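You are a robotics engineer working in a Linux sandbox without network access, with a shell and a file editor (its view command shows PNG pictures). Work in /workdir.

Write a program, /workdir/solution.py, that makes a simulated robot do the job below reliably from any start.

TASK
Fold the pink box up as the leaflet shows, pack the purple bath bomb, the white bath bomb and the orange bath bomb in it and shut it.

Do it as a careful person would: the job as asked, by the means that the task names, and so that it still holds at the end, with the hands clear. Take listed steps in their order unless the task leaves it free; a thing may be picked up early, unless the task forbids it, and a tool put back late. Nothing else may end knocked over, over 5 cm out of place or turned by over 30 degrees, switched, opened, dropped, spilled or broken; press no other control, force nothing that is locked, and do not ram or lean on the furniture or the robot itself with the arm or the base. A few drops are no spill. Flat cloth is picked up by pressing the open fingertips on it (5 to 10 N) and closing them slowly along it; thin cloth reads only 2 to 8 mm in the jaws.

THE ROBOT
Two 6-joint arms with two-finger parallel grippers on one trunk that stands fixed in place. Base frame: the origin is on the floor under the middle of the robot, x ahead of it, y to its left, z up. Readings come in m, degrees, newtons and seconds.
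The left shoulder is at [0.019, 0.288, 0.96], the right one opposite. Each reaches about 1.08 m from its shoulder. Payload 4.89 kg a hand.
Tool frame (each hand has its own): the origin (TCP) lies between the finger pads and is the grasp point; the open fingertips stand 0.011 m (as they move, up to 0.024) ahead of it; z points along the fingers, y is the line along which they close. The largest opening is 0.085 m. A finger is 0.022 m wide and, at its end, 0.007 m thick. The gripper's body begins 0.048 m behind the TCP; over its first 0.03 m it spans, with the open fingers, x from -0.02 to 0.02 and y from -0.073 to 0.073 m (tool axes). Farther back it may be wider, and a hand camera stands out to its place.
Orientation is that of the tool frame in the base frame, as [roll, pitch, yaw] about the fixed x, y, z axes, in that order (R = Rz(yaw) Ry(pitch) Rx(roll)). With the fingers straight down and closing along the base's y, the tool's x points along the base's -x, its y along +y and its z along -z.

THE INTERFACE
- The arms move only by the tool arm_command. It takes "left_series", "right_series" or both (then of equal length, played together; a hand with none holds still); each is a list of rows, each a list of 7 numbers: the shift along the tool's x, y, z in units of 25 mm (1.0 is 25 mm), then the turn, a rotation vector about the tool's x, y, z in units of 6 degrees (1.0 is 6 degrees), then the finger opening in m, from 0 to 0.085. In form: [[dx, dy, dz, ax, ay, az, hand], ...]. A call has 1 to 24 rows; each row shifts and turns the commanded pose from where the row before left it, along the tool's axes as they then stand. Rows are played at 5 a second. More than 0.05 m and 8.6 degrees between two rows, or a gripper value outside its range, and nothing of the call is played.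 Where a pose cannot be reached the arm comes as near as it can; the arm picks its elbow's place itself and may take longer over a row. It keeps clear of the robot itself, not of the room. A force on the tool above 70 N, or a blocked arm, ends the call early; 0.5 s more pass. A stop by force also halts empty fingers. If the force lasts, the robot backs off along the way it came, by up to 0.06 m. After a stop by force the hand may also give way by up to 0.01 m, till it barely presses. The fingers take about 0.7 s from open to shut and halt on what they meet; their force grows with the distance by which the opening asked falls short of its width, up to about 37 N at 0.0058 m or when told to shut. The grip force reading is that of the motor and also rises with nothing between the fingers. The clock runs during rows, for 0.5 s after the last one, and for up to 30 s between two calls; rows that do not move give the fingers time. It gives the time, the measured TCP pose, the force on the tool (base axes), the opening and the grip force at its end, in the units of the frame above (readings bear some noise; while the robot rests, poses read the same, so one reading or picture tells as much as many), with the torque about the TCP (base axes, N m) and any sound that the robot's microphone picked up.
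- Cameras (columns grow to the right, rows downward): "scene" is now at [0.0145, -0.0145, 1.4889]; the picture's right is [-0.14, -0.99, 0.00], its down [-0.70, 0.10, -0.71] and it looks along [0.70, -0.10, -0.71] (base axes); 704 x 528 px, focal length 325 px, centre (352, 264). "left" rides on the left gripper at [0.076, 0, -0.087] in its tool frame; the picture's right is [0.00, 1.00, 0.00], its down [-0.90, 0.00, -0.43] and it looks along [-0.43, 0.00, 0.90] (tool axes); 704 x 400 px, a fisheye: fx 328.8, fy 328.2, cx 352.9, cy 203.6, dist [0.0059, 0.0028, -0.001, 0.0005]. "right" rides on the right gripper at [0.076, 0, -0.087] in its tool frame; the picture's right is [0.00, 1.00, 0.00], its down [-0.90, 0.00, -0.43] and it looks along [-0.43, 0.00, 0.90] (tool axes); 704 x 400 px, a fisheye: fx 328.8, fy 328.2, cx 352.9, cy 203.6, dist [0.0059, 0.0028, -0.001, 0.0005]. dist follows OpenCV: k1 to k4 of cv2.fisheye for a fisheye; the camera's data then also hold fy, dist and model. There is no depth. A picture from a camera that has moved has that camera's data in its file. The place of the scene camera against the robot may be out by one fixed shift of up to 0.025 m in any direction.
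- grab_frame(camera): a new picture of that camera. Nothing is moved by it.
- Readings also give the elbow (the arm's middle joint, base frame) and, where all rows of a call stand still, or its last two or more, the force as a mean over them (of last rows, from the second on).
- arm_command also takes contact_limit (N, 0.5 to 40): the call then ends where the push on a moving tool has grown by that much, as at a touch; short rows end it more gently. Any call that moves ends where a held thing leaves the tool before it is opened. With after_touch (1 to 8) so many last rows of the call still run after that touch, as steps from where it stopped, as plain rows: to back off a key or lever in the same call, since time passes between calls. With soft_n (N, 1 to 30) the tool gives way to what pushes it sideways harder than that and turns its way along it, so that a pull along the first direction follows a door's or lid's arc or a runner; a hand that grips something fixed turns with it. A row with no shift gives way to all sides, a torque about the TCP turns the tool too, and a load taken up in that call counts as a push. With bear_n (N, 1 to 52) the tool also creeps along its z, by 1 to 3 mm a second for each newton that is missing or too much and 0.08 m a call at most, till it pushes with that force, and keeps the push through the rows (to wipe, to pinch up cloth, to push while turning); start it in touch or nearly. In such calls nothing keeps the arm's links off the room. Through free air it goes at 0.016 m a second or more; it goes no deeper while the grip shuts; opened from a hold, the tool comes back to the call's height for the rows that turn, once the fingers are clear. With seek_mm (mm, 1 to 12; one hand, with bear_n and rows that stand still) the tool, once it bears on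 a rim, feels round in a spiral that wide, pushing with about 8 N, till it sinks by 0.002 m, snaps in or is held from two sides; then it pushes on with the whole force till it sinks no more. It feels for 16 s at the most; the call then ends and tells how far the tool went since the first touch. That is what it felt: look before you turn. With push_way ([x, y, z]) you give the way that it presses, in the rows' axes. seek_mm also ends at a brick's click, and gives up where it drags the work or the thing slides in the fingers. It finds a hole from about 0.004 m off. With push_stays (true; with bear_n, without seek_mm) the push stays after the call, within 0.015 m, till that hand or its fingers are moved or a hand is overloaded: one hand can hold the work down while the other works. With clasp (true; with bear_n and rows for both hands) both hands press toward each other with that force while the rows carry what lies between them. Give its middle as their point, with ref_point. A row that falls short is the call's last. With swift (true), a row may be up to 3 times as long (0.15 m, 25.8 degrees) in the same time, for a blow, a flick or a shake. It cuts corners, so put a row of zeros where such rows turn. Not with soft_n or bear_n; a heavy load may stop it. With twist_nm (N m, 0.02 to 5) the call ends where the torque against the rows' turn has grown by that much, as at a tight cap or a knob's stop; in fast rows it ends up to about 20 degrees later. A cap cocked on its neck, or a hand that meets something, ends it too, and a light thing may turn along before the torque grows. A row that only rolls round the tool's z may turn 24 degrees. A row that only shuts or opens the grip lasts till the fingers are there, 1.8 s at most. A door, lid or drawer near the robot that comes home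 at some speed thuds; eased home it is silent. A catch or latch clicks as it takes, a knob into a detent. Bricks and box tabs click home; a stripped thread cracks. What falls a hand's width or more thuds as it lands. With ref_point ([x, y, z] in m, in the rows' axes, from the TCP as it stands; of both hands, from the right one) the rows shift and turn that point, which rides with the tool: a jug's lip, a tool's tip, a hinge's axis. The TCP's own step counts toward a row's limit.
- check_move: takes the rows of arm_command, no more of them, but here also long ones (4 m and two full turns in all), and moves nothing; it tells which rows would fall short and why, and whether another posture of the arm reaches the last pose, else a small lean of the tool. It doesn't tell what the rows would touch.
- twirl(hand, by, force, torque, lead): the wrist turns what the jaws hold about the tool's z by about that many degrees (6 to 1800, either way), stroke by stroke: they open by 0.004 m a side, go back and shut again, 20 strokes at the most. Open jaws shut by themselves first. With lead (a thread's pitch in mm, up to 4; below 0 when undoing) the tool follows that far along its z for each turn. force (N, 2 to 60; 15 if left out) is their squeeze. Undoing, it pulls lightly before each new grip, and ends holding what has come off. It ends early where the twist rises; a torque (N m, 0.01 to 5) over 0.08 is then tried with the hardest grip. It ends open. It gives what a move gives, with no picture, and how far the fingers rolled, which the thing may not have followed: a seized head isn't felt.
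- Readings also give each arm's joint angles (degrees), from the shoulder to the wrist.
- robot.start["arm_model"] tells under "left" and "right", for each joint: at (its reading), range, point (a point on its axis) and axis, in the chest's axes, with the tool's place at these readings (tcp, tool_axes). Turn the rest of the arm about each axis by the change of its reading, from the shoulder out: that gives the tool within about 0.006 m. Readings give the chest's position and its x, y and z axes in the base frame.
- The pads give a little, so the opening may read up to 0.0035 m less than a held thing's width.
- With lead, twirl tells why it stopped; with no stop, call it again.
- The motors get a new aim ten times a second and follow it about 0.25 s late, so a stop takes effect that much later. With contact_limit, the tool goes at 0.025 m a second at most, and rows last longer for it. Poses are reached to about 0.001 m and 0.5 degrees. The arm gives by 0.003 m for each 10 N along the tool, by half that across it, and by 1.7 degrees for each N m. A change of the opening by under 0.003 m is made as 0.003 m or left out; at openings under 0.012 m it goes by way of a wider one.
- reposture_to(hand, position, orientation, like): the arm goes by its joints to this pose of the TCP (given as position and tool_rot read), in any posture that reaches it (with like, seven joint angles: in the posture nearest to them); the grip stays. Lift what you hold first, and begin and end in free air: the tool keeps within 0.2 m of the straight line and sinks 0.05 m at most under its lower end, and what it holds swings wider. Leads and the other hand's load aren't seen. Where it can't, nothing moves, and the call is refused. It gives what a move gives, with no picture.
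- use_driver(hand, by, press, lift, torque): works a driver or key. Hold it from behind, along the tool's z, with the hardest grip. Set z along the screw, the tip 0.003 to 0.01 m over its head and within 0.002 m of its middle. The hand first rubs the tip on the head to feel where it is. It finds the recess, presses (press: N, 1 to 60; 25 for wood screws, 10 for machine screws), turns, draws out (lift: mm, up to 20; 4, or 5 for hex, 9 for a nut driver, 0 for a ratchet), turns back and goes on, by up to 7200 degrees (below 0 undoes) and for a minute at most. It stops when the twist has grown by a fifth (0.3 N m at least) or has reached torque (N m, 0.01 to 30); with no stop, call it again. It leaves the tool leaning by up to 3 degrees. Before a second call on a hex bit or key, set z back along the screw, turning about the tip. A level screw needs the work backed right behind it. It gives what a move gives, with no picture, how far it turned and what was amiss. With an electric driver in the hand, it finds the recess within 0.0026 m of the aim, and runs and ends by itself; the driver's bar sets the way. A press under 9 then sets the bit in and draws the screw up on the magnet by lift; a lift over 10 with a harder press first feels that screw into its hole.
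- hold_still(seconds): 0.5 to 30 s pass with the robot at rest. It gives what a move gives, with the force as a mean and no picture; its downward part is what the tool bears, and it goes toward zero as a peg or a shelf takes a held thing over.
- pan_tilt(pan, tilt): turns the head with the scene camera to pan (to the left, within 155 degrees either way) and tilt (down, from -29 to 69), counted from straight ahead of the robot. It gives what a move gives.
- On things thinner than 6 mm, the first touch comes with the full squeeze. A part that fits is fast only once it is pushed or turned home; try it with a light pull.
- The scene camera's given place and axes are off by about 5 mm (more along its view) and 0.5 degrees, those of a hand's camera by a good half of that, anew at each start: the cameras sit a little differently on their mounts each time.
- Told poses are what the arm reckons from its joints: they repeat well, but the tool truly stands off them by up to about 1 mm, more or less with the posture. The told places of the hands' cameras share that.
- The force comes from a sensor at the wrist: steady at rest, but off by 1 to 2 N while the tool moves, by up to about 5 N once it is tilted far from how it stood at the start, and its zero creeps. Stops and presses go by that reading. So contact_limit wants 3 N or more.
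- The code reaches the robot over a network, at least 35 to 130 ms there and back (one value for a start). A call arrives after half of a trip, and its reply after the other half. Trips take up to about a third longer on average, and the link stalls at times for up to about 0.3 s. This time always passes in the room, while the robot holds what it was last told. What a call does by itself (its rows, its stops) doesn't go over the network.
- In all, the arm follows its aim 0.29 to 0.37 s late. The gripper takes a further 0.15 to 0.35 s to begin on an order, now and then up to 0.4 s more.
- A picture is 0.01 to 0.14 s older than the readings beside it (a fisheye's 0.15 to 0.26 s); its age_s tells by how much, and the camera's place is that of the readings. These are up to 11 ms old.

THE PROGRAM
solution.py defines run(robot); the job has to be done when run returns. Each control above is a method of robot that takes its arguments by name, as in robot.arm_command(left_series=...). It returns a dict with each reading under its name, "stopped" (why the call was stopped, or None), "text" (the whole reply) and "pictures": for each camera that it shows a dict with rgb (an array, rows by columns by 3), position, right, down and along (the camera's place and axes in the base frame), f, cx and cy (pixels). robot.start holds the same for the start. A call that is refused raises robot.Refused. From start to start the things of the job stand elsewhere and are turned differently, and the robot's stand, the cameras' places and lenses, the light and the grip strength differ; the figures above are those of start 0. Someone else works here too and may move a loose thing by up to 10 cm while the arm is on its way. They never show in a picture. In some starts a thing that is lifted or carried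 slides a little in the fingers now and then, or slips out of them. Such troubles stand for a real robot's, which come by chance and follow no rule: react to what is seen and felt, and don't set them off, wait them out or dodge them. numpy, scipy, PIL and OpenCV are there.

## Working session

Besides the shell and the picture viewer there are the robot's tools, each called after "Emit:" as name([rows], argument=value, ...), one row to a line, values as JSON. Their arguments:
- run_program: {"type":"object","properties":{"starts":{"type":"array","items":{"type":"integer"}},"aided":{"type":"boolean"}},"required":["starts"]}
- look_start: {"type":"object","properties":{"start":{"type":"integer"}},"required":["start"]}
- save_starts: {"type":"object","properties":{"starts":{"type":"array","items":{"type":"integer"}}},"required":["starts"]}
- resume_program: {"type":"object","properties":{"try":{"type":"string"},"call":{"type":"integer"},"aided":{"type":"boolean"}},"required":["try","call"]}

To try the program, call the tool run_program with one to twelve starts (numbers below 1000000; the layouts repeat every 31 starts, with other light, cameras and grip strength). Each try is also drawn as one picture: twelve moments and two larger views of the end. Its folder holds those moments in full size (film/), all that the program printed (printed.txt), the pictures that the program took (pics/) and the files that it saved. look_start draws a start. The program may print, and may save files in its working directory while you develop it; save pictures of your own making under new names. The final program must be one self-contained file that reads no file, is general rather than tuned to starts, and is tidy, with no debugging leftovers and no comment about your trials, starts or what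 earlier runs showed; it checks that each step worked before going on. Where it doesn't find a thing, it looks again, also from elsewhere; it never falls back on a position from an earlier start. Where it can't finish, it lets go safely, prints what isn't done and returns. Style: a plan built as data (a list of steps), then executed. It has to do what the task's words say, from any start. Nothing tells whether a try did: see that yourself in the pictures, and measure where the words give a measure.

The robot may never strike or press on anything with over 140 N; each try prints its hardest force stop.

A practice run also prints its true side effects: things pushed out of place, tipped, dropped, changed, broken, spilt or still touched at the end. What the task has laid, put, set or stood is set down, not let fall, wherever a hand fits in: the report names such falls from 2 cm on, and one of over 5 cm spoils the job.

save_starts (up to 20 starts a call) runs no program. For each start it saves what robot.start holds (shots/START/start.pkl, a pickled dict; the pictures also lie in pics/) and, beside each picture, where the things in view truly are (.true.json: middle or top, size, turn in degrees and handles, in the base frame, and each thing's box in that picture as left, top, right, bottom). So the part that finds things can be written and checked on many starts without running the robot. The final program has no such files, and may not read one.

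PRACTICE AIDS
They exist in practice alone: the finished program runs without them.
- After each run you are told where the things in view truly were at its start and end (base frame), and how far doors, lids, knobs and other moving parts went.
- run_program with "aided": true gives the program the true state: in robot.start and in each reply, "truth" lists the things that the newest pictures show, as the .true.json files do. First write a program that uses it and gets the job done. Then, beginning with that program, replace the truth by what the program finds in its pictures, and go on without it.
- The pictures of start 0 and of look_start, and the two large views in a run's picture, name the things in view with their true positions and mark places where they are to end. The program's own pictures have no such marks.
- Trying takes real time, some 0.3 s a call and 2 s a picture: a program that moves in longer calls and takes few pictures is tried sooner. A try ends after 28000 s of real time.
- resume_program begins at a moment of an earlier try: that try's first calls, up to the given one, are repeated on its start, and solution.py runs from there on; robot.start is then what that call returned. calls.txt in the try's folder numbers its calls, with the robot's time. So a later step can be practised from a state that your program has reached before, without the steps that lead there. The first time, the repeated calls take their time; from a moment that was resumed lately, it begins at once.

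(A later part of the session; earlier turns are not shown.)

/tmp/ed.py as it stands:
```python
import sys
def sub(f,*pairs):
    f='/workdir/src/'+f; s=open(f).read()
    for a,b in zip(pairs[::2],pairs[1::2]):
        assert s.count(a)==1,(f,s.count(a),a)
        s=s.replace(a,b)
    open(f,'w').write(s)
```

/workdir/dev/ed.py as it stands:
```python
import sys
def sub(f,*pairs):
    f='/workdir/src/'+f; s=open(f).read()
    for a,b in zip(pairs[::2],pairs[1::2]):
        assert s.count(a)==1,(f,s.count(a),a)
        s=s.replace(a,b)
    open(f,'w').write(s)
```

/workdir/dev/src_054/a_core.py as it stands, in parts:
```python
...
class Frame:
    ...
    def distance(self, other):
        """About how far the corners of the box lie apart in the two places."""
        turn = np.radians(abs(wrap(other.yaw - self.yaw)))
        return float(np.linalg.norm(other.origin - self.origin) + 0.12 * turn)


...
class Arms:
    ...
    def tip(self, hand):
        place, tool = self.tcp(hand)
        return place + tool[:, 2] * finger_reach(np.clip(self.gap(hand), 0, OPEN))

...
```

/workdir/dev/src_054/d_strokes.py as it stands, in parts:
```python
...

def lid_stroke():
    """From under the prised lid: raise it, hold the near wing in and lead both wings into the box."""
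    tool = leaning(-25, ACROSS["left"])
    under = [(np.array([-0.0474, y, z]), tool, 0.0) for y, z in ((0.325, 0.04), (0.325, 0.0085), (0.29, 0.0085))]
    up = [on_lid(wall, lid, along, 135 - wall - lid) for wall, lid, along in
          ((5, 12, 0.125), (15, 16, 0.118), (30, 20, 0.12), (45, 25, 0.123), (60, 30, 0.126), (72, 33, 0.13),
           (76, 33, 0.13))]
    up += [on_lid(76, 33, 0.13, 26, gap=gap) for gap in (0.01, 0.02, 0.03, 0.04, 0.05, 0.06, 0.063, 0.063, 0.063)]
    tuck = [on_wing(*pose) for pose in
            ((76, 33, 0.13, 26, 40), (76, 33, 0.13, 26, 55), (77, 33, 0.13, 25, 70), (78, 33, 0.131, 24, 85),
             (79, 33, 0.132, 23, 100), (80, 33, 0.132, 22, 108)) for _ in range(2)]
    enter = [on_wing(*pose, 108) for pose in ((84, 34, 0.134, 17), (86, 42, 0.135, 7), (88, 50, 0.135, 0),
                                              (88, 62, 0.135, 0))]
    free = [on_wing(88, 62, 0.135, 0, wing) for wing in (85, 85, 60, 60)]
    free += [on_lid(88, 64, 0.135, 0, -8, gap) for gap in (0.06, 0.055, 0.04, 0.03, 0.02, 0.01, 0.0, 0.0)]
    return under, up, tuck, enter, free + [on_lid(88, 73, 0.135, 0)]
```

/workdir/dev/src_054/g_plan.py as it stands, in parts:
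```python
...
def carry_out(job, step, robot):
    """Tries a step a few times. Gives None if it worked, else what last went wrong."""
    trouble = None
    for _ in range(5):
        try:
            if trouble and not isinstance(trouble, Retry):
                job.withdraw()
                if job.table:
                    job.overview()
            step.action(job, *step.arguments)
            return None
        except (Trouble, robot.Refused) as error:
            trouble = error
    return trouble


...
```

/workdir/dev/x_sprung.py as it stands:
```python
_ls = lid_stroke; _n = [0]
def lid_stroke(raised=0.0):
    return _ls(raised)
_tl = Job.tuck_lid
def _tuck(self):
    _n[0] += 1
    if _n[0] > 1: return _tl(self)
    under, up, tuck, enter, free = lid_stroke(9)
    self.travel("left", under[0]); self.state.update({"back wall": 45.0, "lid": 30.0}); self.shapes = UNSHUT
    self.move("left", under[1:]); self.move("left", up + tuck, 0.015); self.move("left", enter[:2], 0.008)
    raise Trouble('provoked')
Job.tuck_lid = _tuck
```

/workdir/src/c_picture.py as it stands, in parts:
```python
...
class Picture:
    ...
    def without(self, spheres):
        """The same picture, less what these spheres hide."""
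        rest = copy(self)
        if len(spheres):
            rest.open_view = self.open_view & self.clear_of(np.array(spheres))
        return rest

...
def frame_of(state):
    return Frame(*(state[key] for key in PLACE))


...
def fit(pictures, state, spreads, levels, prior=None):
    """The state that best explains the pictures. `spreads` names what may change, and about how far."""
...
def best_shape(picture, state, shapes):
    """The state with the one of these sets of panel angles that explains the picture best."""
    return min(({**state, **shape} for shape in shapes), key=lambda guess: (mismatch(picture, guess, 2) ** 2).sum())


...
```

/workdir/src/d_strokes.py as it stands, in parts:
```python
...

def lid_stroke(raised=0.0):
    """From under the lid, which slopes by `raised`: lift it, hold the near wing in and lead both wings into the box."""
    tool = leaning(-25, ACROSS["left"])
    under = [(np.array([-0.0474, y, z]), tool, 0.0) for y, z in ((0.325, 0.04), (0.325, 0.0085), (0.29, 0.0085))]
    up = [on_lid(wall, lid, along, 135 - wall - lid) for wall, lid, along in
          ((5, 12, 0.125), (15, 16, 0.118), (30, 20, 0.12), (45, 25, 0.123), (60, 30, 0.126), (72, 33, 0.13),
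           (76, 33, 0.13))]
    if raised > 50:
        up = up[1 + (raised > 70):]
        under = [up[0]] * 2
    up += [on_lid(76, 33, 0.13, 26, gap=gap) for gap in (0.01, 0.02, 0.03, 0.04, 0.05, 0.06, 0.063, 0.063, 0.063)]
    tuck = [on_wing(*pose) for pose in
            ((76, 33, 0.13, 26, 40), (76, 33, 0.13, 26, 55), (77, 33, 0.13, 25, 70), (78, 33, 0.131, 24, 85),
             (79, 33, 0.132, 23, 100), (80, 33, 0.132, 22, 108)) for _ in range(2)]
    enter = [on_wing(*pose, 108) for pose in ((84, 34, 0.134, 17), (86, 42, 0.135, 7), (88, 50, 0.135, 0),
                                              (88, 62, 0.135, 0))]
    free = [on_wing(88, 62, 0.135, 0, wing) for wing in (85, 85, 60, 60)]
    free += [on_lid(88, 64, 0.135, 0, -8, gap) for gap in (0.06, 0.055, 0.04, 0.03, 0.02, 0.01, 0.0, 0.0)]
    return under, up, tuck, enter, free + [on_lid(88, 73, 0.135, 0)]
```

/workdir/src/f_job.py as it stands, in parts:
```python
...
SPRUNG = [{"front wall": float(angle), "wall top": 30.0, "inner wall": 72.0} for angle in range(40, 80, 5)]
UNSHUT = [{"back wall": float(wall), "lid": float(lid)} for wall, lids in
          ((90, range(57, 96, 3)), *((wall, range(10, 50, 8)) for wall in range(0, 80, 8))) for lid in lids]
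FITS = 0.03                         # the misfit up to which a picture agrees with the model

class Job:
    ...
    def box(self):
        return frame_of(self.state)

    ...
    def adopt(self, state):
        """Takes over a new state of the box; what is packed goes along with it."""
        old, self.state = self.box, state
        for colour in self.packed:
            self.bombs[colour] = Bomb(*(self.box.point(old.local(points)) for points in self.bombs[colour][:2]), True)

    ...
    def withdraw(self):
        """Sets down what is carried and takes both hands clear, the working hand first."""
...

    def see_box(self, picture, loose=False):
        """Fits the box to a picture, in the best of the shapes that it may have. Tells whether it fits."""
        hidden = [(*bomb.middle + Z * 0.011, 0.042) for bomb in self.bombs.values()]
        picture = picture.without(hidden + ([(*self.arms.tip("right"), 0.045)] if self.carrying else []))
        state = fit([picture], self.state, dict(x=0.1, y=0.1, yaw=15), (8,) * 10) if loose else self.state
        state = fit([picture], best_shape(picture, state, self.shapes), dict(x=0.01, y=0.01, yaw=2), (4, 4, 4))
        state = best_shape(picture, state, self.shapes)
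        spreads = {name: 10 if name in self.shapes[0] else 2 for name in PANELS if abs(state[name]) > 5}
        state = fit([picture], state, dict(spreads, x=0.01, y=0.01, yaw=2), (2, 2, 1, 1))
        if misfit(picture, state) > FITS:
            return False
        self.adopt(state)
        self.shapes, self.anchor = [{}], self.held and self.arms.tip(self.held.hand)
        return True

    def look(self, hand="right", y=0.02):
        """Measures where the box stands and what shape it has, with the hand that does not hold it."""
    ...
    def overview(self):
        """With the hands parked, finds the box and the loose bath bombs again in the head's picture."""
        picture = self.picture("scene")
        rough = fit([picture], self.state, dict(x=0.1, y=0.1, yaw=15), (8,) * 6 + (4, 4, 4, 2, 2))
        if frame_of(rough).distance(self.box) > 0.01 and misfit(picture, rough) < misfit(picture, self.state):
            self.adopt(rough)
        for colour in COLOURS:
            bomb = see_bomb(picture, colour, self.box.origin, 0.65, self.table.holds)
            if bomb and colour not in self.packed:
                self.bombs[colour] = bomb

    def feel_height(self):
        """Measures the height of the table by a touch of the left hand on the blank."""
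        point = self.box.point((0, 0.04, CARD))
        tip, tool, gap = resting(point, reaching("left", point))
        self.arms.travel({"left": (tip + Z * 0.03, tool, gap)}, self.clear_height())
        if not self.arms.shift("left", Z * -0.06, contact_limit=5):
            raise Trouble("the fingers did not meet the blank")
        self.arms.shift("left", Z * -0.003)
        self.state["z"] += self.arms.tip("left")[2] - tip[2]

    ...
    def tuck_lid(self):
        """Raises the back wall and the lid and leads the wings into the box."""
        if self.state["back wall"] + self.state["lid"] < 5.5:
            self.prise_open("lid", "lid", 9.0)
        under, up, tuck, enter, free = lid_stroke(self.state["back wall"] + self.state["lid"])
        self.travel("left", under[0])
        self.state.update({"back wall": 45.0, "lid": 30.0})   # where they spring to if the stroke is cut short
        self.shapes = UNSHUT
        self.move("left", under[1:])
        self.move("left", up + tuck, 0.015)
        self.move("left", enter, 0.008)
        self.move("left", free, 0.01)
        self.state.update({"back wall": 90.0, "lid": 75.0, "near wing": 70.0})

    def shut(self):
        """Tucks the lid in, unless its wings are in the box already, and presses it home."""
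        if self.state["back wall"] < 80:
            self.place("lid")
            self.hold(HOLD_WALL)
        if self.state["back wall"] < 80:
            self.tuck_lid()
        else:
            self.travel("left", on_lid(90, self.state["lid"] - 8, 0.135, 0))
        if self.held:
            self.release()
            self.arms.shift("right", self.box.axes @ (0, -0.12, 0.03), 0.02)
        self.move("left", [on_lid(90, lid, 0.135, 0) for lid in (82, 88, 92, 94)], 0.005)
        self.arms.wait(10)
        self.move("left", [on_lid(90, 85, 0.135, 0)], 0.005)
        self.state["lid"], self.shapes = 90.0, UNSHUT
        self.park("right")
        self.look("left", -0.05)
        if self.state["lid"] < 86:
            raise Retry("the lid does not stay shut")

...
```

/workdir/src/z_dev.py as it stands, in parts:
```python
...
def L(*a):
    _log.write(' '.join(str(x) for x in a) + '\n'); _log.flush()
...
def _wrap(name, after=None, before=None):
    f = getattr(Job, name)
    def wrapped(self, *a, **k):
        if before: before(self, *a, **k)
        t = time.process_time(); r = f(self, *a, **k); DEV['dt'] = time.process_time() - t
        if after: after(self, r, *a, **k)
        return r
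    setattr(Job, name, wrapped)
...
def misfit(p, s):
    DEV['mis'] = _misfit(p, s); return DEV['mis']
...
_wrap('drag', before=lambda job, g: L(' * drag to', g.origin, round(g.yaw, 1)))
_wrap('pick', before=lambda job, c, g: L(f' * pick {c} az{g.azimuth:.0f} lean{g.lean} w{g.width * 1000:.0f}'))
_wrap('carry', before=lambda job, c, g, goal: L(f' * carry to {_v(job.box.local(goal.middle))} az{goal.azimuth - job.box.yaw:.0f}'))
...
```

```bash
cd /workdir; ./lg 057 | cut -c1-220
```

```text
#### /workdir/runs/057_start4
== 16 shut the lid (call 227, real 767s)
  228 559s travel<travel l[-48.3 324.2 40.2] F[0.1 -1.9 -0.3] g0 ns:90 fs:90 nw:47 fw:91 flap:99 nfe:90 ffe:90 FW:90 wt:82 iw:98 lid:8
  229 560s _tuck<shut l[-47.2 290.2 8.1] F[-0.1 -1.0 0.1] g0 lid:16
  230 566s _tuck<shut l[-56.2 66.3 166.1] F[0.5 -1.6 -0.1] g20 lid:36
  231 571s _tuck<shut l[-62.0 35.9 158.4] F[-5.4 1.4 -1.1] g40 nw:104 nbe:89 lid:30
  232 573s _tuck<shut l[-59.3 2.6 140.8] F[-4.7 2.4 -1.1] g40 lid:36
!! Trouble provoked
  233 577s travel<park l[-186.2 283.3 343.8] F[-0.6 -1.2 0.1] g0 box[5.4 3.9]-2.7 fbe:88 FW:89 BW:32
  234 581s travel<park r[-127.3 -432.7 342.2] F[0.5 -0.3 0.0] g0 box[5.2 3.6]-3.2 nw:57 lid:14
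 * bombs p[42 -16]e[0 41] w[-5 51]e[-7 30] o[-42 -15]e[7 29]
== 16 shut the lid (call 235, real 811s)
  236 586s travel<press r[-0.0 -94.0 74.6] F[0.1 -0.1 0.4] g0 box[-3.8 -32.9]-4.3
  237 587s press<hold r[0.1 -93.7 57.1] F[-0.1 -0.0 -0.2] g0 box[-3.8 -32.9]-4.3
  238 588s press<hold r[0.2 -93.7 38.9] F[-0.5 -0.2 0.1] g0 box[-3.8 -32.9]-4.3
  239 589s press<hold r[-0.0 -93.4 32.6] F[0.0 -0.3 0.0] g0 box[-3.8 -32.9]-4.3
!! Trouble the fingers found nothing to press on
  240 594s travel<park r[-146.4 -465.9 342.8] F[0.1 -0.4 0.5] g0 box[-3.8 -32.7]-4.5
 * bombs p[42 -16]e[0 41] w[-5 51]e[-7 30] o[-42 -15]e[7 29]
== 16 shut the lid (call 241, real 825s)
  242 598s travel<press r[-0.4 -93.8 74.5] F[-0.3 -0.2 0.2] g0 box[-3.8 -32.9]-4.3
  243 599s press<hold r[-0.2 -93.7 56.9] F[0.1 -0.2 0.0] g0 box[-3.8 -32.9]-4.3
  244 601s press<hold r[-0.0 -94.1 38.7] F[-0.5 -0.1 -0.2] g0 box[-3.8 -32.9]-4.3
  245 602s press<hold r[0.2 -93.9 32.3] F[-0.7 -0.1 0.0] g0 box[-3.8 -32.9]-4.3
!! Trouble the fingers found nothing to press on
  246 606s travel<park r[-145.7 -467.1 342.3] F[0.2 -0.6 0.2] g0 box[-3.8 -32.7]-4.5
 * bombs p[42 -16]e[0 41] w[-5 51]e[-7 30] o[-42 -15]e[7 29]
== 16 shut the lid (call 247, real 840s)
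  248 610s travel<press r[-0.1 -93.2 74.8] F[-0.4 -0.4 -0.1] g0 box[-3.8 -32.9]-4.3
  249 612s press<hold r[0.1 -94.5 57.2] F[-0.4 -0.0 -0.1] g0 box[-3.8 -32.9]-4.3
  250 613s press<hold r[0.1 -94.7 38.4] F[-0.5 -0.3 0.2] g0 box[-3.8 -32.9]-4.3
  251 614s press<hold r[0.2 -94.4 33.2] F[-0.1 -0.4 0.0] g0 box[-3.8 -32.9]-4.3
!! Trouble the fingers found nothing to press on
  252 618s travel<park r[-145.0 -465.9 344.2] F[0.2 -0.5 0.0] g0 box[-3.8 -32.7]-4.5
 * bombs p[42 -16]e[0 41] w[-5 51]e[-7 30] o[-42 -15]e[7 29]
== 16 shut the lid (call 253, real 854s)
  254 623s travel<press r[1.0 -94.4 74.1] F[-0.1 -0.0 -0.3] g0 box[-3.8 -32.9]-4.3
  255 624s press<hold r[0.3 -94.2 57.6] F[-0.2 -0.0 -0.1] g0 box[-3.8 -32.9]-4.3
  256 626s press<hold r[0.6 -94.1 38.7] F[-0.1 -0.5 0.0] g0 box[-3.8 -32.9]-4.3
  257 627s press<hold r[0.4 -94.3 33.2] F[-0.4 -0.2 0.1] g0 box[-3.8 -32.9]-4.3
!! Trouble the fingers found nothing to press on
  258 631s travel<park r[-145.1 -466.4 343.7] F[0.2 -0.2 -0.2] g0 box[-3.8 -32.7]-4.5
== end real 866s {'nw': 56.8, 'fw': 91.1, 'flap': 98.7, 'nbe': 88.8, 'BW': 32.5, 'lid': 14.5}
```

```bash
cd /workdir; python3 - <<'E'
exec(open('/workdir/dev/ed.py').read())
sub('d_strokes.py','''def lid_stroke(raised=0.0):
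    """From under the lid, which slopes by `raised`: lift it, hold the near wing in and lead both wings into the box."""
''','''def lid_stroke():
    """From under the prised lid: raise it, hold the near wing in and lead both wings into the box."""
''','''    if raised > 50:
        up = up[1 + (raised > 70):]
        under = [up[0]] * 2
''','')
sub('f_job.py','lid_stroke(self.state["back wall"] + self.state["lid"])','lid_stroke()',
'{"back wall": 45.0, "lid": 30.0}','{"back wall": 40.0, "lid": 25.0}',
'''        hidden = [(*bomb.middle + Z * 0.011, 0.042) for bomb in self.bombs.values()]
        picture = picture.without(hidden + ([(*self.arms.tip("right"), 0.045)] if self.carrying else []))
        state = fit([picture], self.state, dict(x=0.1, y=0.1, yaw=15), (8,) * 10) if loose else self.state
        state = fit([picture], best_shape(picture, state, self.shapes), dict(x=0.01, y=0.01, yaw=2), (4, 4, 4))
        state = best_shape(picture, state, self.shapes)
''','''        picture = self.without_bombs(picture)
        state = self.rough_state(picture, loose)
''',
'''    def see_box(self, picture, loose=False):''','''    def without_bombs(self, picture):
        hidden = [(*bomb.middle + Z * 0.011, 0.042) for bomb in self.bombs.values()]
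        return picture.without(hidden + ([(*self.arms.tip("right"), 0.045)] if self.carrying else []))

    def rough_state(self, picture, loose):
        """The box in the best of the shapes that it may have, near its known place or, if `loose`, farther off."""
        state = best_shape(picture, self.state, self.shapes)
        if loose:
            state = best_shape(picture, fit([picture], state, dict(x=0.1, y=0.1, yaw=15), (8,) * 10), self.shapes)
        return best_shape(picture, fit([picture], state, dict(x=0.01, y=0.01, yaw=2), (4, 4, 4)), self.shapes)

    def see_box(self, picture, loose=False):''',
'"""Fits the box to a picture, in the best of the shapes that it may have. Tells whether it fits."""','"""Fits the box to a picture. Tells whether it fits."""',
'''        rough = fit([picture], self.state, dict(x=0.1, y=0.1, yaw=15), (8,) * 6 + (4, 4, 4, 2, 2))
        if frame_of(rough).distance(self.box) > 0.01 and misfit(picture, rough) < misfit(picture, self.state):
            self.adopt(rough)
''','''        bare = self.without_bombs(picture)
        if misfit(bare, self.state) > FITS / 3:
            states = [self.state, self.rough_state(bare, False), self.rough_state(bare, True)]
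            self.adopt(min(states, key=lambda state: misfit(bare, state)))
''',
'''    def feel_height(self):''','''    def recover(self):
        """After a trouble: takes the hands clear and finds everything anew."""
        self.withdraw()
        if self.table:
            self.overview()
            self.look("left", 0.05)

    def feel_height(self):''')
sub('g_plan.py','''                job.withdraw()
                if job.table:
                    job.overview()
''','''                job.recover()
''')
s=open('dev/x_sprung.py').read().replace('lid_stroke(9)','lid_stroke()'); s=s[s.index('_tl ='):]
open('dev/x_sprung.py','w').write('_n=[0]\n'+s)
sub('z_dev.py',"_wrap('pick', before","_wrap('recover', before=lambda job: L(' * recover'))\n_wrap('pick', before")
E
./build resume=054_start4:227 extra=dev/x_sprung.py
```

```text
1876 lines 261019 bytes
```

Emit:
resume_program(try="054_start4", call=227, aided=true)

```text
start 4: the program ran to its end; ended at 657 s after 32 calls; force stops 0; side effects: none; picture: runs/058_start4/film.png
truly, at the start (base frame, m): pink box middle [0.736, 0.061, 0.741], turned -8.0 degrees; purple bath bomb middle [0.901, -0.149, 0.75], turned -99.0 degrees; pink box inside top [0.736, 0.063, 0.743], turned -8.0 degrees; white bath bomb middle [0.783, -0.317, 0.751], turned -136.0 degrees; orange bath bomb middle [0.822, -0.231, 0.75], turned 84.0 degrees; pink box left back ear middle [0.645, 0.187, 0.741], turned to 0.0 degrees (shut 90.0, open 0.0); pink box left side middle [0.63, 0.076, 0.741], turned to -0.0 degrees (shut 90.0, open 0.0); pink box back wall middle [0.751, 0.172, 0.741], turned to -0.0 degrees (shut 90.0, open 0.0); pink box left lid wing middle [0.67, 0.295, 0.741], turned to 0.0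 degrees (shut 90.0, open 0.0); pink box left front ear middle [0.614, -0.036, 0.741], turned to -0.0 degrees (shut 90.0, open 0.0); pink box lid middle [0.766, 0.278, 0.741], turned to 0.0 degrees (shut 90.0, open 0.0); pink box front wall middle [0.72, -0.05, 0.741], turned to -0.0 degrees (shut 90.0, open 0.0); pink box inner wall middle [0.713, -0.107, 0.741], turned to -0.0 degrees (shut 90.0, open 0.0); pink box wall top middle [0.717, -0.079, 0.741], turned to -0.0 degrees (shut 90.0, open 0.0); pink box right back ear middle [0.857, 0.157, 0.741], turned to 0.0 degrees (shut 90.0, open 0.0); pink box right side middle [0.842, 0.047, 0.741], turned to -0.0 degrees (shut 90.0, open 0.0)
truly, at the end (base frame, m): pink box inside top [0.728, 0.065, 0.743], turned -7.0 degrees; pink box left back ear middle [0.685, 0.153, 0.767], turned to 89.9 degrees (shut 90.0, open 0.0); pink box back wall middle [0.738, 0.149, 0.767], turned to 90.4 degrees (shut 90.0, open 0.0)
truly, parts that move: pink box left back ear turns from 90 (shut) to 0 (open) degrees: 0 at the start, 0 to 90.1 on the way, 89.9 at the end; pink box left side turns from 90 (shut) to 0 (open) degrees: -0 at the start, -0 to 89.8 on the way, 89.5 at the end; pink box back wall turns from 90 (shut) to 0 (open) degrees: -0 at the start, -0 to 90.5 on the way, 90.4 at the end; pink box left lid wing turns from 90 (shut) to 0 (open) degrees: 0 at the start, 0 to 103.7 on the way, 87.9 at the end; pink box left front ear turns from 90 (shut) to 0 (open) degrees: -0 at the start, -0 to 90.1 on the way, 89.6 at the end; pink box lid turns from 90 (shut) to 0 (open) degrees: 0 at the start, 0 to 92.2 on the way, 92.2 at the end; pink box front wall turns from 90 (shut) to 0 (open) degrees: -0 at the start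, -0 to 90.5 on the way, 89.5 at the end; pink box inner wall turns from 90 (shut) to 0 (open) degrees: -0 at the start, -0 to 97.7 on the way, 97.7 at the end
The box is folded, packed and shut.
```

```bash
cd /workdir; ./lg 058 232 | cut -c1-220
```

```text
#### /workdir/runs/058_start4
  232 573s _tuck<shut l[-60.4 2.7 141.7] F[-4.6 2.5 -1.2] g40 nbe:90 lid:36
!! Trouble provoked
 * recover
  233 577s travel<park l[-185.8 284.1 343.7] F[-0.7 -1.5 0.2] g0 box[4.2 3.4]-2.4 nbe:89 fbe:87 FW:90 BW:32 lid:15
  234 581s travel<park r[-127.4 -432.4 342.6] F[0.5 -0.1 -0.2] g0 box[4.4 3.5]-2.2 nw:56
 * bombs p[42 -16]e[-7 7] w[-5 51]e[-11 -3] o[-42 -15]e[-1 -2]
  236 586s view<look l[3.6 49.3 212.2] F[-0.3 -0.9 0.5] g0 box[2.4 0.8]-2.3
 * see left ok mis0.015 @(0.726,0.062,0.7399,-6.6) err[0.5 -2.0 -0.1]0.47 ns:89 fs:90 nw:45/56 fw:90/91 flap:101/99 nbe:89 nfe:89 fbe:87 ffe:89 FW:92 wt:82 iw:97 BW:30/32 lid:18/14 cpu0.8
== 16 shut the lid (call 237, real 52s)
  238 590s travel<park l[-199.1 277.3 344.3] F[-0.2 -1.6 -0.1] g0 box[-0.4 2.1]-0.4
  239 593s travel<press r[0.8 -93.8 74.9] F[-0.2 -0.5 0.0] g0 box[-0.6 2.0]-0.5
  240 595s press<hold r[-0.5 -94.2 56.3] F[-0.6 -0.5 0.0] g0 box[-0.6 2.0]-0.5
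  241 596s press<hold r[-0.3 -92.9 50.8] F[-7.8 -4.1 24.6] g0 box[-0.6 2.0]-0.5 FW:90
  242 597s press<hold r[-0.4 -93.3 50.7] F[-2.3 -0.8 27.7] g0 box[-0.4 2.0]-0.4
  243 601s view<look l[6.5 160.4 202.2] F[0.1 -1.5 0.4] g0 box[-0.5 2.0]-0.3
 * see left ok mis0.005 @(0.726,0.063,0.7399,-7.1) err[0.0 -1.3 -0.1]-0.18 ns:89 fs:90 nw:46/56 fw:90 flap:101/99 nbe:88 nfe:89 fbe:87 ffe:89 FW:93/90 wt:82 iw:97 BW:30 lid:19/14 cpu0.5
  245 605s travel<travel l[-47.6 324.6 39.6] F[0.1 -2.1 0.0] g0
  246 606s tuck_lid<_tuck l[-47.3 289.4 8.4] F[0.0 -1.7 -0.2] g0
  247 612s tuck_lid<_tuck l[-55.9 65.2 167.1] F[0.4 -2.3 -0.1] g20 lid:27
  248 618s tuck_lid<_tuck l[-62.0 35.5 159.9] F[-4.6 1.3 -1.5] g40 nw:104
  249 622s tuck_lid<_tuck l[-57.4 -26.3 102.1] F[-2.5 2.9 -0.6] g40 nbe:90 lid:58
  250 627s tuck_lid<_tuck l[-45.9 -28.7 94.7] F[0.5 -1.1 1.1] g0 ns:89 nw:87 FW:90 lid:70
  251 628s release<shut r[-1.2 -95.7 65.7] F[-0.2 -0.4 -0.2] g0
  252 631s shut<action r[-1.7 -215.1 96.1] F[-0.4 -0.5 -0.5] g0 BW:90
  253 634s shut<action l[-46.1 -37.4 48.3] F[-1.8 0.6 9.0] g0 lid:92
  254 644s wait<shut l[-45.9 -37.7 48.2] F[-1.2 -0.1 9.1] g0 r[-1.8 -214.9 96.1] F[-0.4 -0.0 -0.6] g0
  255 647s shut<action l[-46.1 -37.2 65.2] F[-0.6 -2.2 0.0] g0
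  256 650s travel<park r[-114.1 -439.3 343.8] F[-0.1 -0.6 -0.3] g0
  257 654s view<look l[12.2 -50.7 181.8] F[0.2 -1.4 0.7] g0
 * see left ok mis0.027 @(0.727,0.060,0.7399,-7.2) err[0.2 -3.9 -0.1]0.14 ns:90 fs:90 nw:70/88 fw:90 flap:101/99 nbe:88 nfe:89 fbe:87/90 ffe:89 FW:92/90 wt:82 iw:97 BW:88/90 lid:95/92 cpu0.8
  259 657s travel<park l[-203.2 277.2 342.7] F[-0.4 -2.1 0.7] g0 box[-0.2 3.8]0.2
== end real 151s {'nbe': 89.9, 'BW': 90.4}
```

```bash
cd /workdir; python3 - <<'E'
exec(open('/workdir/dev/ed.py').read())
sub('f_job.py','''UNSHUT = [{"back wall": float(wall), "lid": float(lid)} for wall, lids in
          ((90, range(57, 96, 3)), *((wall, range(10, 50, 8)) for wall in range(0, 80, 8))) for lid in lids]
''','''LID_IN = [{"back wall": 90.0, "lid": float(lid), "near wing": 88.0} for lid in range(57, 96, 3)]
LID_OUT = [{"back wall": float(wall), "lid": float(lid), "near wing": 54.0}
           for wall in range(0, 80, 8) for lid in range(8, 50, 8)]
''','self.shapes = UNSHUT\n','self.shapes = LID_IN + LID_OUT\n','self.state["lid"], self.shapes = 90.0, UNSHUT','self.state["lid"], self.shapes = 90.0, LID_IN + LID_OUT',
'self.state.update({"back wall": 90.0, "lid": 75.0, "near wing": 70.0})','self.state.update(LID_IN[5])')
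E
./build
```

```text
1867 lines 96558 bytes
```

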